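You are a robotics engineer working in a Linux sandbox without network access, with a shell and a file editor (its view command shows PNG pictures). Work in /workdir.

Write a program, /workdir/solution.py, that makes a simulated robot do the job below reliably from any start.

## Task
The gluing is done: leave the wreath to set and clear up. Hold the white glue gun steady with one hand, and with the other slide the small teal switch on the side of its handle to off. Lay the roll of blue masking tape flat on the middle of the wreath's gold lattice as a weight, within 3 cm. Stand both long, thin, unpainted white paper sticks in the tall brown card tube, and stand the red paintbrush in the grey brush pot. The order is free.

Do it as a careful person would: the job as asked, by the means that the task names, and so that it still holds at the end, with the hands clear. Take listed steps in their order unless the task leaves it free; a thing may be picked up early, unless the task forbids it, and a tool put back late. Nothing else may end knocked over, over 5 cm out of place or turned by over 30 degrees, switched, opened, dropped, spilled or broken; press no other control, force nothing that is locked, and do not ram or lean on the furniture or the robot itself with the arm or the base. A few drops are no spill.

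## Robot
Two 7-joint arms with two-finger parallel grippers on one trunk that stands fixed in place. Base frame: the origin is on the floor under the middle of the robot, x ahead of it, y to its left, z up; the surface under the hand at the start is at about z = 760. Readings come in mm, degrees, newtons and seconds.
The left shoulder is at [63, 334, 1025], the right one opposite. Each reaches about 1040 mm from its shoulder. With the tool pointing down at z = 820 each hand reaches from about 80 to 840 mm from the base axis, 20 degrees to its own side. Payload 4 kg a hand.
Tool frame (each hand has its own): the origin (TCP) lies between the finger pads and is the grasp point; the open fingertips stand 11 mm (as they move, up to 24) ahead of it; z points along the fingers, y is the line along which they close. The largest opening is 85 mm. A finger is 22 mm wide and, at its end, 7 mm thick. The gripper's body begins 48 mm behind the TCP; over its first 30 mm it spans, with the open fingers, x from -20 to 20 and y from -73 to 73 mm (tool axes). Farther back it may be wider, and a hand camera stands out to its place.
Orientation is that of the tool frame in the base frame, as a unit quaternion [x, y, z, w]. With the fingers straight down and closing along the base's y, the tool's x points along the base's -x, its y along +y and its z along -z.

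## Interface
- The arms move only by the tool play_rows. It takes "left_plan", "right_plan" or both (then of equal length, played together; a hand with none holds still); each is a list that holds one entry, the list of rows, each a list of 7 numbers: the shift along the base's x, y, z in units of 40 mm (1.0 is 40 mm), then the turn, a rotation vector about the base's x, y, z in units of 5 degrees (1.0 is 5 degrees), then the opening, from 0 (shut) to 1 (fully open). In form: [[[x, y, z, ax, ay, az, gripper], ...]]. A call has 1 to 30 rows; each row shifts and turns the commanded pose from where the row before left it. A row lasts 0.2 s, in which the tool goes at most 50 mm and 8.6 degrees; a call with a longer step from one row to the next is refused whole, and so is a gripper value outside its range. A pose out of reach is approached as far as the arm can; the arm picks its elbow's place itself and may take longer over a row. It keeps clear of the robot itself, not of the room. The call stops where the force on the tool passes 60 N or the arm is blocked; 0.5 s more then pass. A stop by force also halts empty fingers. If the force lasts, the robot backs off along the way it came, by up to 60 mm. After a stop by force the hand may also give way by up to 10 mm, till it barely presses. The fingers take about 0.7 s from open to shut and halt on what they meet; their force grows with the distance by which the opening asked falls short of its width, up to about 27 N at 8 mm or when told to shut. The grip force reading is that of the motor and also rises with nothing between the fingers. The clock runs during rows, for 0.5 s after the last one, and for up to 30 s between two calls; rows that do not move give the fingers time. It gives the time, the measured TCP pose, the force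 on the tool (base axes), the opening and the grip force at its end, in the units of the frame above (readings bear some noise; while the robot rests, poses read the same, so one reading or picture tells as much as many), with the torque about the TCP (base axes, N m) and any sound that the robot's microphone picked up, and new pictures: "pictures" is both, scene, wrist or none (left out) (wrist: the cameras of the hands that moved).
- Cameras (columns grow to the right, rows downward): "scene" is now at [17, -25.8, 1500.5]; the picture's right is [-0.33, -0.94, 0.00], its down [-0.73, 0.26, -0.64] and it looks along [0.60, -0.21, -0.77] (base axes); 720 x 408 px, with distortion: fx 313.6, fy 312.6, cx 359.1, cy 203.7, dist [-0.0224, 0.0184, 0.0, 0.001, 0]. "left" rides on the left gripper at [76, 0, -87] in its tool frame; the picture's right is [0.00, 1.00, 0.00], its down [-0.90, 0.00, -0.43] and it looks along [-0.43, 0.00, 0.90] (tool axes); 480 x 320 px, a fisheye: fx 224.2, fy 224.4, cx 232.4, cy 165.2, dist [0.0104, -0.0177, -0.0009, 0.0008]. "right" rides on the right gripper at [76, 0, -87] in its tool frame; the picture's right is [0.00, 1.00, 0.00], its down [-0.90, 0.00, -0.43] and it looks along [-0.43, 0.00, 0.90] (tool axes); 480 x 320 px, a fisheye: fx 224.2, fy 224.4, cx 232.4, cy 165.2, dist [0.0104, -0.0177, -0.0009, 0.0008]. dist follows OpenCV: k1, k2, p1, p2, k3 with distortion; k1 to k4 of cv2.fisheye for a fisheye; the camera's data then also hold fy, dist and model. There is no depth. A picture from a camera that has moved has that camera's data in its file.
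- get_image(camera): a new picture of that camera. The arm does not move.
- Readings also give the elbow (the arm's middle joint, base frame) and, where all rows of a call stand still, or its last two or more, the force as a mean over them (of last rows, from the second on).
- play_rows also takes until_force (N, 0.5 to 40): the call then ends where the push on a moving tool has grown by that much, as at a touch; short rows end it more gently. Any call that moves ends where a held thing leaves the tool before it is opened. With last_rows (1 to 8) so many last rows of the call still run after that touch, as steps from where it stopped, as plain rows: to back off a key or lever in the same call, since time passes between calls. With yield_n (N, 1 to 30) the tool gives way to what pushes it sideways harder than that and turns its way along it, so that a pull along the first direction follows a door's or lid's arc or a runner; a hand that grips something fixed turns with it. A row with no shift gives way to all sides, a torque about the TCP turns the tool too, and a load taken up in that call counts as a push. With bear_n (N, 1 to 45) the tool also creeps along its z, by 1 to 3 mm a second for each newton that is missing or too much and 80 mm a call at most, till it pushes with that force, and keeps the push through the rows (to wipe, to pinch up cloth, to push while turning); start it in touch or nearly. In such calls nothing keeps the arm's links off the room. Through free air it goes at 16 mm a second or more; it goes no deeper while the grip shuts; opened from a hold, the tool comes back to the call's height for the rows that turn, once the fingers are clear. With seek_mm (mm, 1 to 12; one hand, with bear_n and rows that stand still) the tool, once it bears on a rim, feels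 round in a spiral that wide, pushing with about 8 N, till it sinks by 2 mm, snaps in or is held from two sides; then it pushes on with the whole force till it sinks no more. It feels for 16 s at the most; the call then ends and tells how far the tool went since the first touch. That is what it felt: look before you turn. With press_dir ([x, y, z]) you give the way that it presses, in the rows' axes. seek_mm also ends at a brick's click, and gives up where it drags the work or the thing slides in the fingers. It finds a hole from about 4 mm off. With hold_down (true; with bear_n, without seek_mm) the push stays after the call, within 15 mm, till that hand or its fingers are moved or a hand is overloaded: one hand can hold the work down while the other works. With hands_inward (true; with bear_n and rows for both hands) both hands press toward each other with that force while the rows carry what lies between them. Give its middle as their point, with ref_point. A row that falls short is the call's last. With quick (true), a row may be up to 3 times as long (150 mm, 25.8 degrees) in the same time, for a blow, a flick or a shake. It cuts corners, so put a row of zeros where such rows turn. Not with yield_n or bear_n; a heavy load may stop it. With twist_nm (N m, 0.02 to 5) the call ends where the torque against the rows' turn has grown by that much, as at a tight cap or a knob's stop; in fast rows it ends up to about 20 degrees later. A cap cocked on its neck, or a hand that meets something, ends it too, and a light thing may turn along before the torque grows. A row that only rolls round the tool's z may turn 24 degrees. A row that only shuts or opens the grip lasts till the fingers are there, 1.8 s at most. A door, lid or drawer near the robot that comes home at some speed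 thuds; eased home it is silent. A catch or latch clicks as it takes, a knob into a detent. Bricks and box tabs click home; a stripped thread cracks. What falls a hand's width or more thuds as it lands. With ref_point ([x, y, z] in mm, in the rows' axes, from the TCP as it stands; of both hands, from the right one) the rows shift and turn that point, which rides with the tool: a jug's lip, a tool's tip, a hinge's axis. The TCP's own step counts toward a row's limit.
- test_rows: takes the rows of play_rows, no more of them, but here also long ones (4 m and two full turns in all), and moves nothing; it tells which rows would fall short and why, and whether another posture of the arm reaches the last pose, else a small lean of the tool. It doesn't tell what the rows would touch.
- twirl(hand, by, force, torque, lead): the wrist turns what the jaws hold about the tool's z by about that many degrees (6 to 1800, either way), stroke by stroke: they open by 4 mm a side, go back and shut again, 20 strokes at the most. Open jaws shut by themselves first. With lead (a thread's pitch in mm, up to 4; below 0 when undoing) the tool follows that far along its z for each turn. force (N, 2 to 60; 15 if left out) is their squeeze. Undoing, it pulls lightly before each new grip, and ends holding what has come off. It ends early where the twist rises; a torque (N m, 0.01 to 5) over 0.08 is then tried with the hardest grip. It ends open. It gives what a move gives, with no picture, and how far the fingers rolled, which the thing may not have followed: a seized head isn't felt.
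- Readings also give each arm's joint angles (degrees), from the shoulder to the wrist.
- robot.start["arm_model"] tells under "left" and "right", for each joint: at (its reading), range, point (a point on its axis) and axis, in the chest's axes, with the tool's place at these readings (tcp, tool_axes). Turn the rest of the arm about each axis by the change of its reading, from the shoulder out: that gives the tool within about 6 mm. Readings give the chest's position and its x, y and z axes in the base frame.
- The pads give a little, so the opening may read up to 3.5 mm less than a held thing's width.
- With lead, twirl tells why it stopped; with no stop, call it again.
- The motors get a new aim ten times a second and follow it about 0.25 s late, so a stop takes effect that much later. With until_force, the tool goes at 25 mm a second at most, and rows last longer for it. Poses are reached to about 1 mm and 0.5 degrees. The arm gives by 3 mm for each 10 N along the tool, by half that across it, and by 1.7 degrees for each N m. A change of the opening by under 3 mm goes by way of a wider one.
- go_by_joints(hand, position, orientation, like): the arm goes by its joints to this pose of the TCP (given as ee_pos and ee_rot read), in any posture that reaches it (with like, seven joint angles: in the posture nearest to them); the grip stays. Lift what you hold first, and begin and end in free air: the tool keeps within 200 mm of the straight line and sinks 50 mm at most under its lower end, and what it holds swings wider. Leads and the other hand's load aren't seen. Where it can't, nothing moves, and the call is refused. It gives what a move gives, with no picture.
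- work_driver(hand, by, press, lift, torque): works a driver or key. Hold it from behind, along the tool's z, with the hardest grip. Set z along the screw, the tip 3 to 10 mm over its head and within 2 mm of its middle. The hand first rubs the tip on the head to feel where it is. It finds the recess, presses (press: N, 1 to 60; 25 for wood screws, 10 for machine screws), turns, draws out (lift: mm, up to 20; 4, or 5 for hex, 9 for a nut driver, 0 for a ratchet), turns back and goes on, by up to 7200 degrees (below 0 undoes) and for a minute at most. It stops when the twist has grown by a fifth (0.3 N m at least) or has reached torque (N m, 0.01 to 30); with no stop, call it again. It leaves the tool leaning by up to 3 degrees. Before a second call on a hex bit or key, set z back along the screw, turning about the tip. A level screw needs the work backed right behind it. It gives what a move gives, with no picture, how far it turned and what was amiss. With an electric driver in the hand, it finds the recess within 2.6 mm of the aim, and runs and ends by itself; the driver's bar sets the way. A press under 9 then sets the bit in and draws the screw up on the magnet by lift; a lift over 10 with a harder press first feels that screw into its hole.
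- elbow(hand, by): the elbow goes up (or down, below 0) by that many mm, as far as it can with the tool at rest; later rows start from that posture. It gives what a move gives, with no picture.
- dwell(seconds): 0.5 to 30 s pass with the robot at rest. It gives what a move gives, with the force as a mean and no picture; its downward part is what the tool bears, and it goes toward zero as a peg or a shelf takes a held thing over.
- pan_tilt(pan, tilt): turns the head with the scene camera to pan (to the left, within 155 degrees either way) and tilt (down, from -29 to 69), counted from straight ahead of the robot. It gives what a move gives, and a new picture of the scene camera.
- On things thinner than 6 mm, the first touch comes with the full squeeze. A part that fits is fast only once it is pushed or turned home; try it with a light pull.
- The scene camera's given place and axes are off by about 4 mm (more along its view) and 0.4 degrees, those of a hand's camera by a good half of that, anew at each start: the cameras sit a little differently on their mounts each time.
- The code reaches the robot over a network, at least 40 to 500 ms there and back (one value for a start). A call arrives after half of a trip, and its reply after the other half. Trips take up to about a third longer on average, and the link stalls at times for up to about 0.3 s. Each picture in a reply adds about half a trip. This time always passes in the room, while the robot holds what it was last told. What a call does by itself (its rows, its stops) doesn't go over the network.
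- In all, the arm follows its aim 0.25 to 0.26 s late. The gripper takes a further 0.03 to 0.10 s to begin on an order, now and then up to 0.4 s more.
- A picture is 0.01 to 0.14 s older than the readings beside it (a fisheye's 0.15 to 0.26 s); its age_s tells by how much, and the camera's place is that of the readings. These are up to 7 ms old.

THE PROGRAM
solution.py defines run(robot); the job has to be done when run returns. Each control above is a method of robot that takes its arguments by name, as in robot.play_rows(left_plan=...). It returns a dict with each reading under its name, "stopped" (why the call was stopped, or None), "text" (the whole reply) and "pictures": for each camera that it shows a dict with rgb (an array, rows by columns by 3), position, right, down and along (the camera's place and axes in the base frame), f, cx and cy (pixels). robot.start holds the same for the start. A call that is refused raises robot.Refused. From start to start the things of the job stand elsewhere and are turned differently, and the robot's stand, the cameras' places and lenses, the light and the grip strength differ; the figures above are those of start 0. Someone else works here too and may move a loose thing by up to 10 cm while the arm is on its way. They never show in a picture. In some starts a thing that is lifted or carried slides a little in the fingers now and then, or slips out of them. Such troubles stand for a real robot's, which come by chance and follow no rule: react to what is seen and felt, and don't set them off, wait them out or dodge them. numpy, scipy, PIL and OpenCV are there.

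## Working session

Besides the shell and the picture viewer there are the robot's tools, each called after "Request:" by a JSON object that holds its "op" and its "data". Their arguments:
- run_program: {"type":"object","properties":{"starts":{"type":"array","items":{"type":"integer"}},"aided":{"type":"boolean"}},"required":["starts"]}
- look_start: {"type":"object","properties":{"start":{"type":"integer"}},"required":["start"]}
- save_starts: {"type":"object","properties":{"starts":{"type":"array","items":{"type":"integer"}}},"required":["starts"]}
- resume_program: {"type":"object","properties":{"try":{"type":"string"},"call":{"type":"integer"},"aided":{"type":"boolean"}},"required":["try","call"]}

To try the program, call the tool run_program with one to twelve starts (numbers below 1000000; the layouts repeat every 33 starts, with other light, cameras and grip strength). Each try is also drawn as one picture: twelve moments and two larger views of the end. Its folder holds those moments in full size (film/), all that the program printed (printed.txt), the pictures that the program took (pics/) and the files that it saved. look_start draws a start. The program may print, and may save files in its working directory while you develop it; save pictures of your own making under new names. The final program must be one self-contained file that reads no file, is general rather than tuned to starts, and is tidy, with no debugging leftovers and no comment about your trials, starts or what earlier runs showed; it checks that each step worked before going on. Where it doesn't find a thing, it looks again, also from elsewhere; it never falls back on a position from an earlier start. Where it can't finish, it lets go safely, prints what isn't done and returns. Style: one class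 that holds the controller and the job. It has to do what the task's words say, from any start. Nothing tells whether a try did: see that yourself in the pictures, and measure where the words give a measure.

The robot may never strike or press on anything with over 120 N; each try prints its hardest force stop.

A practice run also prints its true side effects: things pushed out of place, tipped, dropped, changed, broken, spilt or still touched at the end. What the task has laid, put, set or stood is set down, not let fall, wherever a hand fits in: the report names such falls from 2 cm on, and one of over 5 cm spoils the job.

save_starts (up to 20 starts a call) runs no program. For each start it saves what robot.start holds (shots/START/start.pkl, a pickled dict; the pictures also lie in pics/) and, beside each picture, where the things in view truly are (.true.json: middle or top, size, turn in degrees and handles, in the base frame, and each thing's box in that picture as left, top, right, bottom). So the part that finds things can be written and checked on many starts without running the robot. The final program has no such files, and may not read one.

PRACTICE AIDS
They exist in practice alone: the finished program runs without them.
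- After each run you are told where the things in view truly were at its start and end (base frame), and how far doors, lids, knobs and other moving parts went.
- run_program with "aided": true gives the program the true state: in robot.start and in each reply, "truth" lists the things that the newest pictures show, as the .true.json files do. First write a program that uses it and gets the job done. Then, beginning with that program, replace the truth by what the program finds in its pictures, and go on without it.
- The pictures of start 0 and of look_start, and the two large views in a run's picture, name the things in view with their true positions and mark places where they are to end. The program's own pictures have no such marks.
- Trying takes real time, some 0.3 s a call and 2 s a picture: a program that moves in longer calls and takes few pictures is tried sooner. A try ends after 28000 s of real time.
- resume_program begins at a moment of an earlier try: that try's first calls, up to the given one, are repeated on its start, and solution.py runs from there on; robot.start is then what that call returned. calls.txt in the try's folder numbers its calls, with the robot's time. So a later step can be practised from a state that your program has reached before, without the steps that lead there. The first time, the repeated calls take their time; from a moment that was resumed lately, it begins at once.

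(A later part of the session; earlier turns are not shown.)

```bash
cd /workdir; sed -n 700,1060p solution.py
```

```text
        return (np.array(self.state[hand + "_ee_pos"], float),
                Rotation.from_quat(self.state[hand + "_ee_rot"]).as_matrix())

    def joints(self, hand):
        return np.array(self.state[hand + "_joint angles"], float)

    def width(self, hand):
        return self.state[hand + "_gripper_width"]

    def play(self, hand, shift=(0, 0, 0), spin=(0, 0, 0), speed=150.0, rows=1, **options):
        """Shift and turn the tool evenly, at this speed in mm/s. Tells why it stopped, or None."""
        shift, spin = np.asarray(shift, float), np.asarray(spin, float)
        rows = max(rows, int(np.ceil(max(np.linalg.norm(shift) / (0.2 * speed), np.linalg.norm(spin) / 5))))
        row = [*map(float, shift / rows / 40), *map(float, spin / rows / 5), self.opening[hand] / FULL_OPENING]
        for first in range(0, rows, 30):
            reply = self.call("play_rows", **{hand + "_plan": [[row] * min(30, rows - first)]}, **options)
            if reply["stopped"]:
                return reply["stopped"]
        return None

    def move(self, hand, pose, **options):
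        """Go straight to a pose. Tells why the tool stopped, or None."""
        position, axes = self.pose(hand)
        spin = Rotation.from_matrix(pose[1] @ axes.T).as_rotvec(degrees=True)
        return self.play(hand, pose[0] - position, spin, **options)

    def grip(self, hand, opening):
        """Set the fingers and give them time; tells the width that they came to."""
        self.opening[hand] = opening
        self.play(hand, rows=3)
        return self.width(hand)

    def photo(self, camera):
        if camera != "scene":
            self.call("dwell", seconds=0.5)
        return read_colours(self.call("get_image", camera=camera)["pictures"][camera])

    def head_photo(self, target):
        offset = target - HEAD
        tilt = np.degrees(np.arctan2(-offset[2], np.hypot(*offset[:2])))
        self.call("pan_tilt", pan=float(bearing(offset)), tilt=float(np.clip(tilt, -25, 68)))
        return self.photo("scene")

    # ------------------------------------------------------------ planning

    def carried(self, hand):
        return np.vstack([hand_balls(self.opening[hand]), self.load[hand]])

    def gaps(self, hand, centres, radii, ignore=None, other_joints=None):
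        """How far these balls are from the tall things, the nozzle, the trunk and the other arm."""
        other = HANDS[hand == "left"]
        other_joints = self.joints(other) if other_joints is None else other_joints
        other_centres, other_radii = arm_balls(self.arms[other], other_joints, self.carried(other))
        rods = [rod_balls(*resting_rod(kind, self.holders[RODS[kind]["holder"]], facing), 20)
                for kind, facings in self.leaning.items()
                for facing in (range(0, 360, 30) if kind in self.unchecked else facings)]
        fixed = np.vstack([TRUNK_BALLS, self.nozzle, np.column_stack([other_centres[0], other_radii]), *rods])
        points = centres.reshape(-1, 3)
        nearest = (distance.cdist(points, fixed[:, :3]) - fixed[:, 3]).min(1)
        for holder, centre in self.holders.items():
            if holder != ignore:
                aside = np.linalg.norm(points[:, :2] - centre[:2], axis=1) - HOLDER_RADIUS
                above = points[:, 2] - centre[2] - HOLDER_HEIGHT[holder]
                nearest = np.minimum(nearest, np.hypot(np.maximum(aside, 0), np.maximum(above, 0)) - 3)
        return nearest.reshape(len(centres), -1) - radii

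    def link_clearance(self, hand, joints):
        return self.gaps(hand, *arm_balls(self.arms[hand], joints, NO_BALLS)).min(1)

    def clearance(self, hand, joints, carried=None, floor=None, **scene):
        """For rows of joint angles, the least gap of the arm and what it carries to anything else."""
        carried = self.carried(hand) if carried is None else carried
        centres, radii = arm_balls(self.arms[hand], joints, carried)
        x, y, z = np.moveaxis(centres, -1, 0)
        bounds = [z - (self.floor if floor is None else floor), CEILING - z, SIDE_LIMIT - np.abs(y), FRONT_LIMIT - x,
                  ((centres - JARS) * [-1, -1, 1]).max(2)]
        outer = np.minimum(self.gaps(hand, centres, radii, **scene), np.min(bounds, 0) - radii).min(1)
        own, tool = slice(0, LINK_BALLS[0][2] + 2), slice(-len(carried), None)
        apart = np.linalg.norm(centres[:, own, None] - centres[:, None, tool], axis=3)
        return np.minimum(outer, (apart - radii[own, None] - radii[tool]).min((1, 2)))

    def joint_room(self, hand, joints):
        low, high = self.arms[hand]["range"].T
        return np.minimum(joints - low, high - joints).min(1)

    def elbow_is_high(self, hand, joints):
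        """Whether the elbow is as high as the arm wants it: it won't take postures with a lower one."""
        heights = forward(self.arms[hand], joints)[0][..., 2]
        return heights[:, 3] > np.minimum(heights[:, 5] - 20, 1335)

    def hidden_share(self, hand, joints, spots):
        """For rows of joint angles, the share of these spots that the arm hides from the head camera."""
        centres, radii = arm_balls(self.arms[hand], joints, HAND_BALLS)
        rays, offsets = spots - HEAD, centres - HEAD
        along = np.clip(offsets @ rays.T / (rays ** 2).sum(1), 0, 1)
        misses = np.linalg.norm(offsets[:, :, None] - along[..., None] * rays, axis=3)
        return (misses < radii[:, None] + 25).any(1).mean(1)

    def best_posture(self, hand, paths, penalties=None, start=None, watch=None, **scene):
        """Choose among tool paths (lists of poses, as many in each) and the postures to begin them in.

        Gives the cost, the path's index and the first and last joint angles, or None. The spots in watch
        should stay in the head camera's view at the first pose.
        """
        arm = self.arms[hand]
        seeds = [postures(arm, path[0]) for path in paths]
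        owner = np.repeat(np.arange(len(paths)), [len(seed) for seed in seeds])
        joints = first = np.vstack(seeds)
        room, gap = np.full((2, len(joints)), np.inf)
        for stage in range(len(paths[0])):
            if not len(joints):
                return None
            position, axes = (np.array([path[stage][part] for path in paths])[owner] for part in (0, 1))
            joints, reached = converge(arm, joints, position, axes)
            first = first if stage else joints
            room = np.minimum(room, self.joint_room(hand, joints))
            gap = np.minimum(gap, self.clearance(hand, joints, **scene))
            keep = reached & (room > JOINT_MARGIN) & (gap > 0) & self.elbow_is_high(hand, first)
            joints, first, owner, room, gap = joints[keep], first[keep], owner[keep], room[keep], gap[keep]
        if not len(joints):
            return None
        travel = np.linalg.norm(first - (self.joints(hand) if start is None else start), axis=1)
        cost = travel / 130 + np.abs(joints - first).max(1) / 60
        cost += 3 * np.exp(-(room - JOINT_MARGIN) / 10) + 4 * np.exp(-gap / 20) + 6 * np.exp(-gap / 6)
        cost += 2 * np.exp(-np.abs(first[:, 5]) / 12) + 1.5 * (first[:, 5] < 0)     # a straight or flipped wrist
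        cost += 2 * np.exp(-(self.link_clearance(hand, first) - 30) / 35)
        if penalties is not None:
            cost += np.asarray(penalties)[owner]
        if watch is not None:
            cost += 12 * self.hidden_share(hand, first, watch)
        best = np.argmin(cost)
        return cost[best], owner[best], first[best], joints[best]

    def inset(self, hand, joints):
        """For rows of joint angles, how far the middle of the hand's load is inside the table's edges."""
        if not len(self.load[hand]):
            return np.full(len(joints), np.inf)
        _, _, tcp, tool = forward(self.arms[hand], joints)
        middle = (tcp + tool @ self.load[hand][:, :3].mean(0))[:, :2]
        return np.minimum(middle - self.table[:, 0], self.table[:, 1] - middle).min(1)

    def route(self, hand, goal):
        """Joint angles to pass on a clear way to the goal: the shortest through a net of random postures.

        A load is carried over the table wherever that can be done.
        """
        ends = np.array([self.joints(hand), goal])
        low, high = self.arms[hand]["range"].T
        measures = [(measure, measure(hand, ends)) for measure in (self.clearance, self.inset)]

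        def free(joints):       # less is asked near an end that is itself tight
            relief = 0.7 * distance.cdist(joints, ends, "chebyshev") - 4
            return np.all([measure(hand, joints) >= np.minimum(least, (at_ends + relief).min(1))
                           for (measure, at_ends), least in zip(measures, (TRAVEL_GAP, edge_gap))], 0)

        @functools.cache
        def clear(a, b):
            return free(np.linspace(net[a], net[b], int(np.abs(net[b] - net[a]).max() / 3) + 2)).all()

        for spread, edge_gap in ((14, 140), (25, 120), (25, 80), (40, 40), (25, -np.inf), (55, -np.inf)):
            vias = ends[0] + self.random.uniform(-0.1, 1.1, (600, 1)) * (goal - ends[0])
            vias = np.clip(vias + self.random.normal(0, spread, vias.shape), low + JOINT_MARGIN, high - JOINT_MARGIN)
            usable = free(vias) & (self.clearance(hand, vias) > TRAVEL_GAP + 5) & self.elbow_is_high(hand, vias)
            net = np.vstack([ends, vias[usable][:120]])
            lengths = distance.cdist(net, net) ** 1.4
            lengths[0, 1] = lengths[1, 0] = 1
            clear.cache_clear()
            for _ in range(300):
                onward = csgraph.dijkstra(lengths, indices=1, return_predecessors=True)[1]
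                way = [0]
                while onward[way[-1]] >= 0:
                    way.append(onward[way[-1]])
                if way[-1] != 1:
                    break
                blocked = [(a, b) for a, b in zip(way, way[1:]) if not clear(a, b)]
                if not blocked:
                    corners = [0]
                    while corners[-1] != 1:
                        corners.append(next(b for b in reversed(way) if clear(corners[-1], b)))
                    return list(net[corners[1:]])
                for a, b in blocked:
                    lengths[a, b] = lengths[b, a] = np.inf
        raise RuntimeError(f"no clear way for the {hand} arm")

    def travel(self, hand, goal):
        """Take the arm through free air to these joint angles, in short legs."""
        self.resting.discard(hand)
        corners = self.route(hand, goal)
        for _ in range(40):
            way = corners[0] - self.joints(hand)
            legs = int(np.max(np.abs(way) / LEG_LIMITS)) + 1
            joints = self.joints(hand) + way / legs
            _, _, tcp, tool = forward(self.arms[hand], [joints, joints - 0.6 * way / legs])
            try:
                reply = self.call("go_by_joints", hand=hand, position=tcp[0].tolist(), like=joints.tolist(),
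                                  orientation=Rotation.from_matrix(tool[0]).as_quat().tolist())
            except self.robot.Refused:                             # go a part of the leg in a straight line
                self.glide(hand, (tcp[1], tool[1]))
                corners = self.route(hand, goal)
                continue
            if reply["stopped"]:
                raise RuntimeError(f"the {hand} arm was stopped: {reply['stopped']}")
            if legs == 1:
                corners.pop(0)
            if not corners:
                return
            if np.abs(self.joints(hand) - joints).max() > 12:
                corners = self.route(hand, goal)
        raise RuntimeError(f"the {hand} arm doesn't get where it should")

    def reach(self, hand, paths, penalties=None, **scene):
        """Travel to the beginning of the best of these tool paths, and tell which that is."""
        choice = self.best_posture(hand, paths, penalties, **scene)
        if choice is None:
            raise RuntimeError(f"the {hand} arm has no posture for its next step")
        self.travel(hand, choice[2])
        return choice[1]

    def rest(self):
        """Hold the hands high and to their sides, out of the head camera's view of the table."""
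        for hand, side in sorted(zip(HANDS, (1, -1)), key=lambda entry: entry[0] == "left"):
            if hand not in self.resting:
                self.reach(hand, [[(np.array([420.0, side * 620.0, 1270.0]), tool_axes(camera_side, lean))]
                                  for camera_side in range(0, 360, 45) for lean in (-20, 0, 20)])
                self.resting.add(hand)

    def touch(self, hand, shift, force=2.0, speed=15.0):
        """Go on by this shift until something is felt; tells whether it was."""
        return self.play(hand, shift, speed=speed, until_force=force) is not None

    def glide(self, hand, pose, **options):
        """Go straight to a pose, where nothing should be in the way."""
        stopped = self.move(hand, pose, **options)
        if stopped:
            raise RuntimeError(f"the {hand} hand was stopped: {stopped}")


    # ------------------------------------------------------------ looking

    def views(self):
        """Pictures of the table: the overview first, then with the head turned, then from the hands."""
        yield self.overview
        for y in (-380.0, 380.0):
            yield self.head_photo(np.array([520.0, y, TABLE]))
        for ahead, y, lean in ((150, -300, 7), (150, 250, 7), (310, -330, 30), (310, 250, 30)):
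            hand = self.hold_camera(np.array([self.table[0, 0] + ahead, y, TABLE + 460]), (0, 180), lean)
            picture = self.photo(hand)
            self.rest()
            yield read_colours({**picture, "rgb": picture["rgb"][:int(picture["cy"]) + 22]})    # without the fingers

    def hold_camera(self, place, sides, best_lean):
        """Bring the camera of an open hand to this place, looking down; tells which hand."""
        ways = [(side, lean) for side in sides for lean in (-10, 0, 10, 20, 30)]
        paths = [[(place - tool_axes(*way) @ HAND_CAMERA, tool_axes(*way))] for way in ways]
        penalties = [abs(lean - best_lean) / 12 for _, lean in ways]
        plans = [(self.best_posture(hand, paths, penalties, carried=hand_balls(FULL_OPENING)), hand) for hand in HANDS]
        _, hand = min((choice[0] if choice else np.inf, hand) for choice, hand in plans)
        self.grip(hand, FULL_OPENING)
        self.reach(hand, paths, penalties)
        return hand

    def look_for(self, name, finder, *hints):
        for picture in self.views():
            found = finder(picture, *hints)
            if found is not None:
                return found
        raise RuntimeError(f"no {name} is to be seen")

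    def close_look(self, hand, name, finder, *hints):
        for _ in range(2):
            found = finder(self.photo(hand), *hints)
            if found is not None:
                return found
        raise RuntimeError(f"the {name} isn't where it was")

    def survey(self):
        """Look at the whole table with the hands out of the way, and note where the tall things stand."""
        self.rest()
        self.overview = self.head_photo(np.array([560.0, 0.0, TABLE]))
        self.table = find_table(self.overview)
        for holder in HOLDER_HEIGHT:
            self.note_holder(holder, self.look_for(holder, find_holder, holder))
        self.floor = TABLE + 25

    def note_holder(self, holder, centre, tolerance=20.0):
        """Take a holder to be where it is now seen, if that is a new place; tells whether it is."""
        is_new = centre is not None and np.linalg.norm(centre - self.holders.get(holder, np.inf)) > tolerance
        if is_new:
            self.holders[holder] = centre
        return is_new

    def mouth(self, kind):
        holder = RODS[kind]["holder"]
        return self.holders[holder] + HOLDER_HEIGHT[holder] * UP

    # ------------------------------------------------------------ the glue gun

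    def switch_off(self):
        self.survey()
        gun = self.look_for("glue gun", find_gun)
        self.nozzle = rod_balls(*(on_gun(gun, spot) for spot in NOZZLE), 9)
        self.grip("left", 60)
        self.grip("right", 0)
        self.slide_switch(self.hold_gun(gun))
        self.let_go()

    def plan_switch(self, gun, **scene):
        """The right hand's best way to the switch: its cost, its skew and lean, and the posture for it."""
        ways = [(skew, lean) for skew in (-16, -8, 0, 8, 15, 22) for lean in (45, 52, 60, 66)]
        choice = self.best_posture("right", [switch_path(gun, *way) for way in ways],
                                   [abs(skew) / 15 + lean / 30 for skew, lean in ways], floor=TABLE, **scene)
        return choice and (choice[0], ways[choice[1]], choice[2])

    def plan_hold(self, gun):
        """The left hand's best way to the gun's handle among those that leave the right hand room."""
        plans = []
        for lean, roll in ((35, 0), (28, 0), (20, 0), (12, 0), (5, 0), (0, 0), (12, 8), (5, 8), (0, 8), (0, 14)):
            for flip in (0, 1):
                hold = self.best_posture("left", [handle_path(gun, flip, lean, roll)], floor=TABLE - 10)
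                slide = hold and self.plan_switch(gun, other_joints=hold[3])
                if slide:
                    plans.append((hold[0] + slide[0] + flip + roll / 12 - lean / 18, (flip, lean, roll)))
        if not plans:
            raise RuntimeError("the hands have no room at the glue gun")
        return min(plans)[1]

    def hold_gun(self, gun):
        """Grip the end of the gun's handle with the left hand; tells where the gun lies."""
        way = self.plan_hold(gun)
        self.reach("left", [handle_path(gun, *way)], floor=TABLE - 10)
        for stage, options in ((1, {}), (2, {"until_force": 5})):
            aim, gun = gun, self.close_look("left", "glue gun", find_gun)
            if np.linalg.norm(gun["switch"] - aim["switch"]) > 35 or heading(gun["angle"] - aim["angle"])[0] < 0.96:
                raise RuntimeError("the glue gun isn't where it was")
            self.glide("left", handle_path(gun, *way)[stage], **options)
        self.nozzle = rod_balls(*(on_gun(gun, spot) for spot in NOZZLE), 9)
        if not shows_trigger(self.photo("left"), gun):
            raise RuntimeError("the glue gun isn't where it was")
        if not 30 < self.grip("left", 0) < 45:
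            raise RuntimeError("the left hand missed the gun's handle")
        return gun

    def slide_switch(self, gun):
        """Push the switch away from the nozzle with the lower edge of the right hand's shut fingertips."""
        plan = self.plan_switch(gun)
        if not plan:
            raise RuntimeError("the right hand has no room at the switch")
        _, way, posture = plan
        self.travel("right", posture)
        to_off = heading(gun["angle"] + 90)
        for stroke in (17, 20, 23, None):
            switch = self.close_look("right", "switch", find_dot, "teal", on_gun(gun, [0, 3, SWITCH_TOP - 1]), 4, 0.9)
            dark_lamp = find_dot(self.photo("right"), "light", on_gun(gun, LAMP), 2.5, -0.3)
            if dark_lamp is not None and (switch - dark_lamp) @ to_off + LAMP[1] > SWITCH_TRAVEL / 2:
                return
            if stroke is None:
                raise RuntimeError("the switch doesn't go to off")
            clear, over_handle, _ = switch_path({**gun, "switch": switch}, *way)
            self.glide("right", over_handle, speed=80)
            if self.touch("right", -16 * UP, speed=8):
                self.play("right", 1.3 * UP)
```

```bash
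cd /workdir; sed -n 1060,1412p solution.py
```

```text
                self.play("right", 1.3 * UP)
                self.touch("right", stroke * to_off, force=5, speed=10)
            self.play("right", 5 * UP - 4 * to_off)
            self.glide("right", clear)

    # ------------------------------------------------------------ the tape

    def weight_lattice(self):
        """Lay the tape on the lattice, until it is seen to lie on the middle."""
        for _ in range(4):
            self.survey()
            middle = self.look_for("wreath", find_wreath)
            tape = self.look_for("tape", find_tape, middle)
            if self.tape_is_laid and np.linalg.norm(tape - middle) < 18:
                return
            self.tape_is_laid = False
            hand, lean, side = self.take_tape(tape, middle)
            self.lay_tape(hand, middle, lean, side)
            self.tape_is_laid = True
        raise RuntimeError("the tape doesn't come to lie on the middle")

    def plan_pinch(self, hand, centre, lean, side, **scene):
        """The best posture above the roll at this place, among the directions that the arm may take."""
        facing = bearing(centre - self.arms[hand]["point"][1])
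        paths = [way_down(tape_pinch(centre, facing + skew, lean, side), 95) for skew in range(-40, 41, 10)]
        return self.best_posture(hand, paths, [5 * self.failures(path) for path in paths], floor=TABLE - 25, **scene)

    def plan_tape(self, tape, middle):
        """The hand, its lean and the side of the roll that suit both taking and laying it, and the posture."""
        plans, empty = [], hand_balls(55)
        for hand, lean, side in itertools.product(HANDS, (25, 33, 40, 46, 52), (1, -1)):
            take = self.plan_pinch(hand, tape, lean, side, carried=empty)
            lay = take and self.plan_pinch(hand, middle, lean, side, start=take[2], carried=empty)
            if lay:
                plans.append((take[0] + lay[0] + lean / 20, hand, lean, side, take[2]))
        if not plans:
            raise RuntimeError("the tape is out of reach")
        return min(plans, key=lambda plan: plan[0])[1:]

    def take_tape(self, tape, middle):
        """Pinch the roll's wall and lift it; tells the hand, its lean and the side."""
        for _ in range(4):
            self.rest()
            hand, lean, side, posture = self.plan_tape(tape, middle)
            self.grip(hand, 55)
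            self.travel(hand, posture)
            aim, tape = tape, self.close_look(hand, "tape", follow_tape, tape)
            path = way_down(tape_pinch(tape, bearing(self.pose(hand)[1][:, 0]), lean, side), 95)
            if np.linalg.norm(tape - aim) < 45 and self.best_posture(hand, [path], floor=TABLE - 25):
                break
        else:
            raise RuntimeError("the tape doesn't stay where it is seen")
        short = self.go_down(hand, path)
        if np.linalg.norm((self.close_look(hand, "tape", follow_tape, tape) - tape)[:2]) > 9:
            raise RuntimeError("the tape isn't where it was")
        if short > 12 or not 12 < self.grip(hand, 0) < 32:
            self.failed_grips.append(path[-1][0])
            raise RuntimeError("the fingers don't get round the tape's wall")
        position, axes = self.pose(hand)
        ring = circle(tape[None] + TAPE_HEIGHT / 2 * UP, 42, 8)[0][0]
        self.lift(hand, np.column_stack([(ring - position) @ axes, np.full(len(ring), 22)]))
        return hand, lean, side

    def lay_tape(self, hand, middle, lean, side):
        choice = self.plan_pinch(hand, middle, lean, side)
        if not choice:
            raise RuntimeError("the lattice is out of reach")
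        self.travel(hand, choice[2])
        middle = self.close_look(hand, "wreath", find_wreath, middle)
        self.check_load(hand)
        pose = tape_pinch(middle, bearing(self.pose(hand)[1][:, 0]), lean, side)
        self.glide(hand, shifted(pose, 35 * UP), speed=80)
        landed = self.touch(hand, -55 * UP, force=2.5)
        self.check_load(hand)
        if not landed:
            raise RuntimeError("the tape met no lattice")
        self.release(hand, 50)
        self.glide(hand, shifted(pose, 95 * UP), speed=100)

    # ------------------------------------------------------------ the brush and the sticks

    def stand_rods(self, kind):
        """Stand the rods of this kind in their holder, until all are seen in it and none is seen lying."""
        count = RODS[kind]["count"]
        for _ in range(count + 4):
            self.survey()
            rods = find_rods(self.overview, kind, self.table, self.mouth(kind)) or []
            if kind in self.unchecked or len(rods) + len(self.leaning[kind]) < count:
                self.look_into(kind)
            missing = count - len(self.leaning[kind])
            if not rods and not missing:
                return
            mouth = self.mouth(kind) if self.leaning[kind] else None
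            rods = rods or self.look_for(kind, find_rods, kind, self.table, mouth)
            hand, rod = self.hover_over(kind, rods[:max(missing, 1)])
            if hand is None:
                self.draw_out(kind, rod)
            else:
                self.take_rod(hand, kind, rod)
                self.set_rod(hand, kind)
        raise RuntimeError(f"a {kind} doesn't stay in its holder")

    def look_into(self, kind):
        """Look down into the holder with a hand's camera, and note the rods that stand in it."""
        holder = RODS[kind]["holder"]
        hand = self.hold_camera(self.holders[holder] + (RODS[kind]["length"] + 175) * UP, range(0, 360, 30), 10)
        found = self.close_look(hand, holder, find_standing, kind, self.holders[holder])
        self.holders[holder], self.leaning[kind] = found
        self.unchecked.discard(kind)
        self.rest()

    def stand_paths(self, kind, swing):
        """The ways into the holder, and how to judge postures for them."""
        holder, mouth = RODS[kind]["holder"], self.mouth(kind)
        centre, others = self.holders[holder], self.leaning[kind]
        facings = [facing for facing in range(-180, 180, 15) if abs(heading(facing - bearing(centre))[1]) > 0.5
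                   and all(heading(facing - other)[0] > 0.3 for other in others)]
        watch = np.array([centre + 10 * UP, (centre + mouth) / 2, mouth, mouth + 40 * UP,
                          mouth + RODS[kind]["held"] / 2 * UP])
        scene = {"watch": watch, "floor": TABLE, "carried": hand_balls(30), "ignore": holder}
        return [stand_path(kind, centre, facing, swing, others) for facing in facings], scene

    def plan_pick(self, hand, path):
        """The best posture for this way to a lying rod, or None; also where the fingers have failed before."""
        if self.failures(path[:3]):
            return None
        return self.best_posture(hand, [path], floor=TABLE - 25, carried=hand_balls(30))

    def plan_rod(self, kind, rods):
        """The hand and the rod that go best together; a stick may be stood on either end. The hand may be None."""
        plans = [(np.inf, None, rods[0])]
        paths, scene = self.stand_paths(kind, 0.0)
        for hand, rod, order in itertools.product(HANDS, rods, (1, -1) if kind == "stick" else (1,)):
            path = pick_path(rod[::order], RODS[kind]["held"])
            take = self.plan_pick(hand, path)
            put = take and self.best_posture(hand, paths, start=take[2], **scene)
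            if put:
                crowded = is_crowded([path[-1][0]], [other for other in rods if other is not rod])
                overhangs = rod[::order][1, 0] < self.table[0, 0] + 25
                plans.append((take[0] + put[0] + 2 * crowded + 3 * overhangs, hand, rod[::order]))
        return min(plans, key=lambda plan: plan[0])[1:]

    def hover_over(self, kind, rods):
        """Bring a hand over a rod, whose place its camera corrects. Tells the hand, if any can take it, and the rod."""
        held = RODS[kind]["held"]
        hand, rod = self.plan_rod(kind, rods)
        for _ in range(6):
            if hand is None:
                return None, rod
            self.grip(hand, 30)
            self.reach(hand, [pick_path(rod, held)], floor=TABLE - 25)
            aim, rod = rod, self.close_look(hand, kind, follow_rod, kind, rod)
            if not self.plan_pick(hand, pick_path(rod, held)):
                self.rest()
                hand, rod = self.plan_rod(kind, [rod])
            elif np.linalg.norm(rod - aim, axis=1).max() < 40:
                return hand, rod
        raise RuntimeError(f"the {kind} doesn't stay where it is seen")

    def pinch_rod(self, hand, kind, path):
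        """Go down until the fingertips touch the table, and shut them on the rod."""
        short = self.go_down(hand, path, beyond=8)
        width = self.grip(hand, 0)
        if not 3.5 < width < 2 * RODS[kind]["radius"] + 1.8:
            if short > 3.5 or width > EMPTY:                       # something else lies under or between them
                self.failed_grips.append(path[-1][0])
            raise RuntimeError(f"the fingers missed the {kind}")

    def take_rod(self, hand, kind, rod):
        spec = RODS[kind]
        self.pinch_rod(hand, kind, pick_path(rod, spec["held"]))
        self.lift(hand, held_rod(kind, spec["held"]))
        for shift in (20 * UP + 15 * self.pose(hand)[1][:, 1], None):       # against another ground, if need be
            stands_out = held_top(self.photo(hand), kind, self.pose(hand))
            self.check_load(hand)
            if -35 < stands_out - (spec["length"] - spec["held"]) < 29:
                return
            if shift is None:
                if kind == "stick":                                # its other end may be easier to see
                    self.failed_grips.append(self.taken_at[hand][0])
                raise RuntimeError(f"the {kind} is held at the wrong place")
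            self.glide(hand, shifted(self.pose(hand), shift))

    def freer_places(self, kind, rod, others):
        """Shifts that take a lying rod clear of the holders, best to the table's front part and off the others."""
        shifts = [length * heading(angle) for length in (70, 110, 160) for angle in range(0, 360, 30)]
        shifts.sort(key=lambda shift: np.abs((rod + shift)[:, 0] - self.table[0, 0] - 170).max()
                    + np.linalg.norm(shift) / 3 + 100 * is_crowded(np.linspace(*rod, 20) + shift, others))
        for shift in shifts:
            ends = (rod + shift)[:, :2]
            sweep = np.linspace(np.linspace(*rod, 40), np.linspace(*rod, 40) + shift, 12)
            gaps = self.gaps("left", sweep, RODS[kind]["radius"]).min(1)
            if (np.all((ends > self.table[:, 0] + 40) & (ends < self.table[:, 1] - 40)) and gaps[-1] > 30
                    and gaps.min() > min(10, gaps[0] - 1) and self.plan_rod(kind, [rod + shift])[0]):
                yield shift

    def draw_out(self, kind, rod):
        """Take a rod that can't be gripped at its proper place somewhere else, and lay it where there is room."""
        places = np.linspace(30, RODS[kind]["length"] - 30, 7)
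        others = [other for name in RODS for other in find_rods(self.overview, name, self.table, self.mouth(name)) or []
                  if name != kind or np.linalg.norm(other.mean(0) - rod.mean(0)) > 20]
        for shift in self.freer_places(kind, rod, others):
            plans = []
            for hand, order, held in itertools.product(HANDS, (1, -1), places):
                path = pick_path(rod[::order], held)
                path += [shifted(path[-1], 15 * UP + share * shift) for share in (0.5, 1)] + [shifted(path[0], shift)]
                choice = self.plan_pick(hand, path)
                if choice:
                    cost = choice[0] + abs(held - places[3]) / 100 + 3 * is_crowded([path[2][0]], others)
                    plans.append((cost, hand, rod[::order], held, path, choice[2]))
            if plans:
                break
        else:
            raise RuntimeError(f"the {kind} is out of reach")
        _, hand, ends, held, path, posture = min(plans, key=lambda plan: plan[0])
        self.grip(hand, 30)
        self.travel(hand, posture)
        aside = self.close_look(hand, kind, rod_aside, kind, ends, held)
        path = [shifted(pose, aside) for pose in path]
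        self.pinch_rod(hand, kind, path[:3])
        self.load[hand], self.taken_at[hand] = held_rod(kind, held), self.pose(hand)
        self.glide(hand, shifted(path[2], 15 * UP))
        self.move(hand, path[4], until_force=3)
        self.touch(hand, -23 * UP)
        self.release(hand, 30)
        self.glide(hand, shifted(self.pose(hand), 120 * UP))

    def enter_holder(self, hand, kind):
        """Bring the held rod's foot into the mouth, watching both from the head. Tells the way that is taken."""
        holder, swing = RODS[kind]["holder"], 0.0
        for _ in range(5):
            paths, scene = self.stand_paths(kind, swing)
            path = paths[self.reach(hand, paths, **scene)]
            for pose in path[:2]:
                blocked = self.move(hand, pose, until_force=3)
                picture = self.head_photo(self.mouth(kind) + 60 * UP)
                if not self.holds(hand):
                    return path
                moved = self.note_holder(holder, find_holder(picture, holder, self.holders[holder]))
                seen = held_swing(picture, kind, self.pose(hand))
                swung = seen is not None and np.radians(abs(seen - swing)) * RODS[kind]["held"] > 9
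                if swung:
                    swing, self.load[hand] = seen, held_rod(kind, RODS[kind]["held"], seen)
                if blocked or moved or swung:
                    break
            else:
                return path
            self.glide(hand, path[0], speed=80)
        raise RuntimeError(f"the {kind} doesn't find the {holder}'s mouth")

    def set_rod(self, hand, kind):
        """Lower the held rod until its foot lands, and let it go. One that slips out here may have fallen in."""
        above, _, deep, leaned = self.enter_holder(hand, kind)[:4]
        stopped = (not self.holds(hand) or self.move(hand, deep, until_force=3)
                   or self.move(hand, leaned, until_force=3) or self.touch(hand, -70 * UP))
        if self.holds(hand) and (not stopped or self.pose(hand)[0][2] > deep[0][2] + 15):
            self.glide(hand, self.pose(hand) if stopped else deep, speed=60)
            self.glide(hand, above, speed=80)
            raise RuntimeError(f"the {kind} doesn't reach the {RODS[kind]['holder']}'s bottom")
        self.release(hand, 24)
        self.unchecked.add(kind)
        for pose in way_out(kind, self.pose(hand)):
            self.glide(hand, pose, speed=80)

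    # ------------------------------------------------------------ holding and letting go

    def failures(self, path):
        """How often the fingers have failed where this way down ends."""
        return sum(np.linalg.norm(path[-1][0] - spot) < 25 for spot in self.failed_grips)

    def go_down(self, hand, path, beyond=0.0):
        """Follow a way down, and just clear what the fingers touch on it. Tells how far above its end they are."""
        self.glide(hand, path[0])
        if self.move(hand, shifted(path[-1], 15 * UP), until_force=3) or self.touch(hand, -(15 + beyond) * UP):
            self.play(hand, 1.2 * UP)
        return self.pose(hand)[0][2] - path[-1][0][2]

    def lift(self, hand, load):
        """Raise what the hand has gripped. From near the table's edge it is first taken inward, if there is room."""
        start = self.taken_at[hand] = self.pose(hand)
        self.load[hand] = load
        inward = np.clip(140 - self.inset(hand, self.joints(hand)[None])[0], 0, 110) * heading(0)
        for shift in (inward, inward / 2):
            path = [shifted(start, rise * UP + part * shift) for rise, part in ((20, 0), (25, 0.5), (30, 1), (115, 1))]
            if shift[0] > 15 and self.best_posture(hand, [path], floor=TABLE - 25):
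                break
        else:
            path = [shifted(start, 115 * UP)]
        for pose in path:
            self.glide(hand, pose, speed=100)
        self.check_load(hand)

    def holds(self, hand):
        if self.state[hand + "_grasp_force"] < 8:                  # the fingers may be on their way
            self.call("dwell", seconds=0.5)
        return self.width(hand) > EMPTY

    def check_load(self, hand):
        if not self.holds(hand):
            raise RuntimeError(f"the {hand} hand has lost what it held")

    def release(self, hand, opening):
        self.grip(hand, opening)
        self.load[hand] = NO_BALLS

    def put_back(self, hand):
        """Set what the hand carries down where it came from."""
        pose = self.taken_at[hand]
        if np.linalg.norm((self.pose(hand)[0] - pose[0])[:2]) > 30:
            self.play(hand, max(0, TABLE + 140 - self.pose(hand)[0][2]) * UP)
            self.reach(hand, [way_down(pose, 115)[:2]], floor=TABLE - 25, carried=hand_balls(30))
        self.move(hand, shifted(pose, -5 * UP), until_force=2.5)

    def let_go(self):
        """Set down what a hand still carries, and draw both hands clear of the table."""
        for hand in reversed(HANDS):
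            if len(self.load[hand]) and self.width(hand) > EMPTY:
                self.put_back(hand)
            if len(self.load[hand]) or self.opening[hand] == 0 and self.width(hand) > EMPTY:
                self.release(hand, min(FULL_OPENING, self.width(hand) + 22))
            position, axes = self.pose(hand)
            if position[2] < TABLE + 110:
                self.play(hand, 40 * UP, speed=80)
                self.play(hand, 20 * UP - 65 * axes[:, 2])

    # ------------------------------------------------------------ the job

    def attempt(self, step, *arguments):
        """Do a step, beginning it anew with free hands where it goes wrong; tells whether it is done."""
        self.failed_grips = []
        for _ in range(10):
            try:
                self.let_go()
                step(*arguments)
                return True
            except (RuntimeError, self.robot.Refused) as trouble:
                print(f"{step.__name__}: {trouble}")
        return False

    def run(self):
        done = {"switch the glue gun off": self.attempt(self.switch_off)}
        self.attempt(self.weight_lattice)
        brush_stands = self.attempt(self.stand_rods, "brush")                       # a stick may lie in its way
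        done["stand both sticks in the tube"] = self.attempt(self.stand_rods, "stick")
        done["stand the brush in the pot"] = brush_stands or self.attempt(self.stand_rods, "brush")
        done["lay the tape on the lattice"] = self.attempt(self.weight_lattice)     # it has to lie there still
        done["take the hands away"] = self.attempt(self.rest)
        undone = [part for part, is_done in done.items() if not is_done]
        print("Not done: " + "; ".join(undone) if undone else "All done.")


def run(robot):
    WreathJob(robot).run()
```

```bash
cd /workdir; ls runs/032_start1046/pics | grep png | sed -n 1,60p | tr '\n' ' '; cat > mont.py <<'E'
import sys,cv2,numpy as np,glob
d=sys.argv[1]; ims=[]
for n in sys.argv[3:]:
    f=glob.glob(f'{d}/pics/{int(n):03d}_*.png')[0]
    im=cv2.imread(f); s=408/im.shape[0]; im=cv2.resize(im,None,fx=s,fy=s)
    c=np.zeros((408,720,3),np.uint8); c[:,:im.shape[1]]=im[:,:720]
    cv2.putText(c,f.split('/')[-1],(5,20),0,0.6,(0,0,255),2); ims.append(c)
if len(ims)%2: ims.append(ims[0]*0)
cv2.imwrite(sys.argv[2],np.vstack([np.hstack(ims[i:i+2]) for i in range(0,len(ims),2)]))
E
```

```text
000_left.png 000_right.png 000_scene.png 010_scene.png 011_scene.png 019_left.png 022_left.png 026_left.png 034_right.png 036_right.png 046_right.png 048_right.png 061_scene.png 062_scene.png 069_right.png 075_right.png 081_right.png 090_scene.png 091_scene.png 092_scene.png 093_scene.png 099_right.png 108_right.png 113_scene.png 114_scene.png 116_scene.png 117_scene.png 128_scene.png 129_scene.png 135_left.png 138_scene.png 139_scene.png 146_left.png 155_left.png 160_scene.png 161_scene.png 167_scene.png 168_scene.png 178_right.png 187_right.png 199_right.png 207_scene.png 208_scene.png 210_scene.png 211_scene.png 221_scene.png 222_scene.png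 228_right.png 232_scene.png 233_scene.png 234_scene.png 235_scene.png 240_right.png 250_left.png 258_right.png 264_left.png 266_scene.png 267_scene.png 273_right.png 276_scene.png 
```

```bash
cd /workdir; sed -n 1,130p solution.py; grep -n "^def " solution.py | sed -n 1,200p | tr '\n' ';' | cut -c1-4000
```

```text
"""Clear up after gluing a wreath: switch the glue gun off, weight the lattice with the tape,
stand the red brush in its pot and the two paper sticks in the card tube.

Lengths are in mm and angles in degrees, in the robot's base frame. A pose is a pair of a position
and a matrix whose columns are the tool's axes.
"""
import functools
import itertools

import cv2
import numpy as np
from scipy import ndimage
from scipy.sparse import csgraph
from scipy.spatial import distance
from scipy.spatial.transform import Rotation

HANDS = ("left", "right")
UP = np.array([0.0, 0.0, 1.0])
LEVEL = np.eye(3)[:2]
TABLE = 760.0

# The arms and hands. For planning they are covered with balls.
UPPER_ARM, FOREARM, WRIST_TO_TCP = 421.0, 314.4, 309.5
ARMS_LENGTH = 900.0                     # nothing is picked up farther from the robot's middle
FULL_OPENING, EMPTY = 85.0, 1.5         # fingers that are closer than EMPTY hold nothing
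FINGERTIP = 24.0                        # how far the shut fingertips stand ahead of the TCP
FINGER_WIDTH = 22.0
HAND_CAMERA = np.array([76.0, 0.0, -87.0])
LINK_BALLS = [(1, 3, 7, 54.0), (3, 5, 6, 52.0), (5, 6, 3, 48.0)]    # joint, joint, balls, radius
HAND_BALLS = np.array([                                             # x, y, z, radius in the tool frame
    [0, 0, -108, 44], [0, 20, -66, 24], [0, -20, -66, 24], [78, 0, -92, 24], [-46, 0, -92, 31],
    [55, 25, -155, 30], [55, -25, -155, 30]], float)
NO_BALLS = np.empty((0, 4))
HEAD = np.array([0.0, 0.0, 1500.0])
TRUNK_BALLS = np.array([[0, 0, z, 60] for z in range(760, 1440, 50)] + [[*HEAD, 140]], float)

# The room that the arms keep to, and how they travel in it.
SIDE_LIMIT, FRONT_LIMIT, CEILING = 950.0, 1050.0, 1620.0
JARS = np.array([770.0, 440.0, TABLE + 190])            # the far left corner, which jars and bottles take up
REACH = ((150.0, 1100.0), (-820.0, 820.0))              # the bounds of x and y within which things are looked for
LEG_LIMITS = np.array([35, 30, 45, 35, 60, 45, 100.0])  # the most that each joint turns in one leg of a way
JOINT_MARGIN, TRAVEL_GAP = 6.0, 35.0

# The glue gun's parts, in its own frame (see on_gun).
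SWITCH_TOP, SWITCH_TRAVEL = TABLE + 34.5, 7.0
HANDLE_GRIP = np.array([-71.0, 16.0, TABLE + 23])
HANDLE_BEARING = -13.0                                  # up the handle
TRIGGER = np.array([[15, -25], [-15, -13], [-38, -18], [-38, -30], [-10, -32], [8, -45], [15, -45]], float)
TRIGGER_TOP, TRIGGER_DEPTH = TABLE + 24, 12.0
CONE, LAMP = np.array([32.0, -119.0, TABLE + 22]), np.array([38.0, -20.0, TABLE + 39])
NOZZLE = np.array([[32.0, -98.0, TABLE + 19], [31.0, -122.0, TABLE + 19]])

# The other things of the job.
TAPE_OUTER, TAPE_INNER, TAPE_HEIGHT = 56.0, 38.0, 25.0
LATTICE_TOP, WREATH_RADIUS = TABLE + 28, 158.5
HOLDER_RADIUS = 40.0
HOLDER_HEIGHT = {"tube": 220.0, "pot": 98.0}
ROD_DEPTH = 20.5                                        # how far ahead of the TCP a held rod lies
# held: from the foot to the grip; foot, lean: how far behind the holder's middle it is set, and how steeply;
# clear: the least score of a sure match from close by; layer, contrast: how it stands out in a picture
RODS = {
    "brush": {"count": 1, "length": 225.0, "radius": 4.5, "held": 150.0, "holder": "pot",
              "foot": 18.0, "lean": 21.0, "clear": 0.9, "layer": "red", "contrast": 0.9},
    "stick": {"count": 2, "length": 408.0, "radius": 3.0, "held": 338.0, "holder": "tube",
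              "foot": 14.0, "lean": 7.5, "clear": 0.38, "layer": "light", "contrast": 0.06},
}
# The colours of things: the logarithms of red over green and of blue over green.
TINTS = {"tan": (0.16, -0.33), "blue": (-0.25, 0.36), "teal": (-0.26, 0.02), "red": (0.42, -0.02)}


# ---------------------------------------------------------------- geometry and the arms' kinematics

def unit(vector):
    return vector / (np.linalg.norm(vector, axis=-1, keepdims=True) + 1e-12)


def heading(angle):
    """The level unit vector at this angle from the base's x."""
    return np.array([np.cos(np.radians(angle)), np.sin(np.radians(angle)), 0.0])


def bearing(vector):
    return np.degrees(np.arctan2(vector[1], vector[0]))


def turn(axis, angle):
    return Rotation.from_rotvec(np.radians(angle) * np.asarray(axis, float)).as_matrix()


def at_height(point, z):
    return np.array([point[0], point[1], z], float)


def tool_axes(camera_side, lean=0.0):
    """Fingers down, the hand camera toward camera_side; then the fingers lean toward that side."""
    x = heading(camera_side)
    y = np.cross(-UP, x)
    return turn(y, lean) @ np.column_stack([x, y, -UP])


def shifted(pose, shift):
    return pose[0] + shift, pose[1]


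def finger_balls(opening):
    """Balls over both fingers and their links, which draw back as they open."""
    share = opening / FULL_OPENING
    tip, half = FINGERTIP - 13 * share ** 3, opening / 2
    joint, knuckle = np.array([half + 20, tip - 51]), np.array([51 + 7 * share, -63 - 24 * share])
    outline = [(half + 2, tip - 11, 13), (half + 7, tip - 32, 15), (*joint, 16), (*(joint + knuckle) / 2, 16),
               (*knuckle, 16)]
    return np.array([[0, side * y, z, radius] for side in (1, -1) for y, z, radius in outline])


def hand_balls(opening):
    return np.vstack([HAND_BALLS, finger_balls(opening)])


def rod_balls(start, end, radius):
    count = int(np.linalg.norm(end - start) / radius) + 2
    return np.column_stack([np.linspace(start, end, count), np.full(count, radius)])


def cross_matrix(v):
    return np.array([[0, -v[2], v[1]], [v[2], 0, -v[0]], [-v[1], v[0], 0]])


def forward(arm, joints):
    """For rows of joint angles: each joint's point and axis, the TCP and the tool's axes."""
    joints = np.atleast_2d(joints)
73:def unit(vector):;77:def heading(angle):;82:def bearing(vector):;86:def turn(axis, angle):;90:def at_height(point, z):;94:def tool_axes(camera_side, lean=0.0):;101:def shifted(pose, shift):;105:def finger_balls(opening):;115:def hand_balls(opening):;119:def rod_balls(start, end, radius):;124:def cross_matrix(v):;128:def forward(arm, joints):;143:def converge(arm, joints, position, axes, rounds=6):;157:def postures(arm, pose):;181:def arm_balls(arm, joints, carried):;192:def on_gun(gun, spot):;197:def handle_path(gun, flip, lean, roll):;206:def switch_path(gun, skew, lean):;213:def tape_pinch(centre, facing, lean, side):;221:def way_down(pose, height):;225:def pick_path(rod, held):;231:def is_crowded(spots, rods):;236:def stand_path(kind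, centre, facing, swing, others):;258:def way_out(kind, pose):;265:def resting_rod(kind, centre, facing):;273:def held_rod(kind, held, swing=0.0):;281:def project(picture, points):;300:def read_colours(picture):;314:def sample(picture, layer, points):;320:def best_fit(score, *spans, rounds=3):;330:def search_spans(near, reach, step):;337:def edge_score(picture, layer, points, normals, margins, contrast):;344:def line_score(picture, layer, points, across, contrast):;351:def line_end(picture, start, along, across, length):;361:def circle(centres, radius, count=24):;367:def outline(picture, centres, radius, height):;378:def on_level(places, z):;382:def peaks(values, apart, least):;388:def mean_along(values, first, last):;395:def weigh_along(parts, step):;400:def beside(values, gap):;404:def thin(values, gap):;409:def brush_look(step, red, tan):;416:def stick_look(step, light, colour):;429:def rod_matches(picture, kind, origin, size, step, angles, reach=np.inf, bounds=None):;457:def find_holder(picture, holder, near=None, least=None):;474:def find_wreath(picture, near=None):;486:def tape_score(picture, centres):;492:def find_tape(picture, wreath):;502:def follow_tape(picture, near):;514:def find_gun(picture):;542:def shows_trigger(picture, gun):;548:def find_dot(picture, layer, near, radius, contrast):;557:def find_table(picture):;572:def find_rods(picture, kind, table, mouth=None):;596:def follow_rod(picture, kind, near):;608:def held_top(picture, kind, pose):;620:def fit_rod(picture, kind, origin, axes, along, most):;636:def rod_aside(picture, kind, ends, held):;645:def held_swing(picture, kind, pose):;653:def find_standing(picture, kind, near):;1411:def run(robot):;
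```

```bash
cd /workdir; python3 mont.py runs/032_start1046 m1.png 155 161 168 199 208 211 222 228; sed -n 225,280p solution.py; sed -n 605,700p solution.py
```

```text
def pick_path(rod, held):
    """The way down to a lying rod (foot, top), this far from its foot, with the hand camera toward its top."""
    along = unit(rod[1] - rod[0])
    return way_down((at_height(rod[0] + held * along, TABLE + FINGERTIP), tool_axes(bearing(along))), 120)


def is_crowded(spots, rods):
    """Whether one of these lying rods leaves the fingers little room at one of these spots."""
    return any(distance.cdist(np.asarray(spots)[:, :2], np.linspace(*rod, 60)[:, :2]).min() < 45 for rod in rods)


def stand_path(kind, centre, facing, swing, others):
    """The way of a held rod into its holder, ending with the hand drawn back.

    swing is the angle by which it has turned in the fingers.
    The rod goes in upright, beside any that is there already, and is then leaned away from the hand.
    """
    spec, depth = RODS[kind], HOLDER_HEIGHT[RODS[kind]["holder"]]
    if others:
        aside = heading(others[0] + 90)
        entry = centre + 12 * aside * (-1 if aside @ heading(facing) > 0 else 1)
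        foot, last_lean = entry, spec["lean"] / 2
    else:
        entry, foot, last_lean = centre, centre - spec["foot"] * heading(facing), spec["lean"]
    path = []
    for spot, rise, lean in ((entry, depth + 45, 0), (entry, depth - 35, 0), (entry, 45, 0),
                             (foot, 30, last_lean), (foot, 0, last_lean)):
        along_rod = tool_axes(facing, 90 - lean)[:, 0]
        axes = tool_axes(facing, 90 - lean + swing)
        path.append((spot + rise * UP + spec["held"] * along_rod - ROD_DEPTH * axes[:, 2], axes))
    return path + way_out(kind, path[-1])


def way_out(kind, pose):
    """The way of the empty hand from a holder: back, then up over whatever stands in it."""
    back = shifted(pose, 25 * UP - 70 * heading(bearing(pose[1][:, 2])))
    over = resting_rod(kind, TABLE * UP, 0)[1][2] + 60
    return [back, shifted(back, max(0, over - back[0][2]) * UP)]


def resting_rod(kind, centre, facing):
    """Both ends of the part of a rod that stands out of its holder, leaning toward facing."""
    spec = RODS[kind]
    foot = centre - (spec["foot"] + 6) * heading(facing)
    rim = centre + (HOLDER_RADIUS - 6) * heading(facing) + HOLDER_HEIGHT[spec["holder"]] * UP
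    return rim, foot + spec["length"] * unit(rim - foot)


def held_rod(kind, held, swing=0.0):
    """Balls round a rod that is held this far from its foot, in the tool frame."""
    along = turn([0, 1, 0], -swing)[:, 0]
    return rod_balls(*(ROD_DEPTH * UP + end * along for end in (-held, RODS[kind]["length"] - held)), 12)


# ---------------------------------------------------------------- reading pictures

    return ends if score > RODS[kind]["clear"] else None


def held_top(picture, kind, pose):
    """How far a held rod stands out of the fingers toward the hand camera, whose view ends at 105 mm."""
    grip, (along, across, _) = pose[0] + ROD_DEPTH * pose[1][:, 2], pose[1].T
    if kind == "stick":
        return 25 + line_end(picture, grip + 25 * along, along, across, 80)
    ahead, aside = np.arange(10.0, 111.0), np.arange(-20.0, 21.0)
    points = grip + ahead[:, None, None] * along + aside[:, None] * across
    tan = thin(np.nan_to_num(sample(picture, "tan", points)), 10)
    bristles = weigh_along([(tan, -30, -3, 1), (np.abs(tan), 3, 10, -0.3)], 1)[:, np.abs(aside) < 5].max(1)
    return ahead[np.argmax(bristles)] if bristles.max() > 0.3 else 0.0


def fit_rod(picture, kind, origin, axes, along, most):
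    """A rod's line through about origin, from its look at these distances along the first of two axes.

    Gives how far the line is shifted (mm) and turned (up to most degrees) toward the second axis.
    """
    spec = RODS[kind]

    def score(lines):
        shift, angle = lines[:, :1], np.radians(lines[:, 1:])
        points = origin + np.stack([along * np.cos(angle), shift + along * np.sin(angle)], -1) @ axes
        return line_score(picture, spec["layer"], points, 2.5 * spec["radius"] * axes[1], spec["contrast"])

    line, quality = best_fit(score, np.arange(-18.0, 18.1, 1.5), np.arange(-most, most + 0.1, 0.4), rounds=1)
    return line if quality > (0.2 if kind == "brush" else 0.5) else None


def rod_aside(picture, kind, ends, held):
    """The shift from a line to the rod that lies along it, seen from above a place this far from its first end."""
    along = unit(ends[1] - ends[0])
    axes = np.array([along, np.cross(UP, along)])
    in_view = np.arange(max(-held, -200), min(RODS[kind]["length"] - held, 130), 3.0)
    line = fit_rod(picture, kind, ends[0] + held * along, axes, in_view, 8)
    return None if line is None else line[0] * axes[1]


def held_swing(picture, kind, pose):
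    """By how much a held rod has turned in the fingers, seen from the side."""
    along = np.arange(20, RODS[kind]["length"] - 10, 3.0) - RODS[kind]["held"]
    along = along[(along < -25) | ((along > 25) & (kind == "stick"))]
    line = fit_rod(picture, kind, pose[0] + ROD_DEPTH * pose[1][:, 2], pose[1].T[[0, 2]], along, 40)
    return None if line is None else line[1]


def find_standing(picture, kind, near):
    """The holder's place and the direction in which each rod leans in it, from above, where it covers the wall."""
    holder = RODS[kind]["holder"]
    centre = find_holder(picture, holder, near, 0.4)       # from above, the pot's rim hardly shows
    if centre is None:
        return None
    mouth = centre[None] + HOLDER_HEIGHT[holder] * UP
    wall = np.nan_to_num([sample(picture, "colour", circle(mouth, radius, 360)[0][0]) for radius in (29, 31, 33)])
    wall, bare = wall.mean(0), ndimage.median_filter(wall.mean(0), 91, mode="wrap")
    change = (wall - bare) / 0.8 if kind == "brush" else 1 - wall / (bare + 1e-3)
    angles = np.argmin(change) + np.arange(-360, 0)
    covered = angles[change[angles] > max(0.22, change.max() / 2)]
    count = min(RODS[kind]["count"], np.searchsorted([6, 20], len(covered)))       # a rod covers about 13 degrees
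    return centre, [np.median(part) for part in np.array_split(covered, count)] if count else []


class WreathJob:
    """The controller of both arms and the head, and the job that they do."""

    def __init__(self, robot):
        self.robot = robot
        self.state = dict(robot.start)
        chest = np.array(self.state["chest position"], float)
        self.arms = {hand: {"chest": chest, **{key: np.array(value, float) for key, value in model.items()}}
                     for hand, model in self.state["arm_model"].items()}
        self.opening = {hand: FULL_OPENING for hand in HANDS}
        self.load = {hand: NO_BALLS for hand in HANDS}             # balls round what a hand holds
        self.taken_at = {}                                         # hand: the pose in which it took its load
        self.failed_grips = []                                     # places where the fingers met something else
        self.resting = set()                                       # the hands that are out of the way
        self.random = np.random.default_rng(0)
        self.floor = TABLE + 220                                   # until the table has been looked at
        self.overview = self.table = None                          # the newest picture of the table, its bounds
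        self.nozzle = NO_BALLS                                     # balls round the hot end of the gun
        self.holders = {}                                          # tube, pot: where it stands
        self.tape_is_laid = False
        self.leaning = {kind: [] for kind in RODS}                 # for each rod seen in its holder, its facing
        self.unchecked = set()                                     # kinds of rod let go since, which may lean any way

    # ------------------------------------------------------------ controller

    def call(self, control, **arguments):
        reply = getattr(self.robot, control)(**arguments)
        self.state.update(reply)
        return reply

    def pose(self, hand):
        return (np.array(self.state[hand + "_ee_pos"], float),
```

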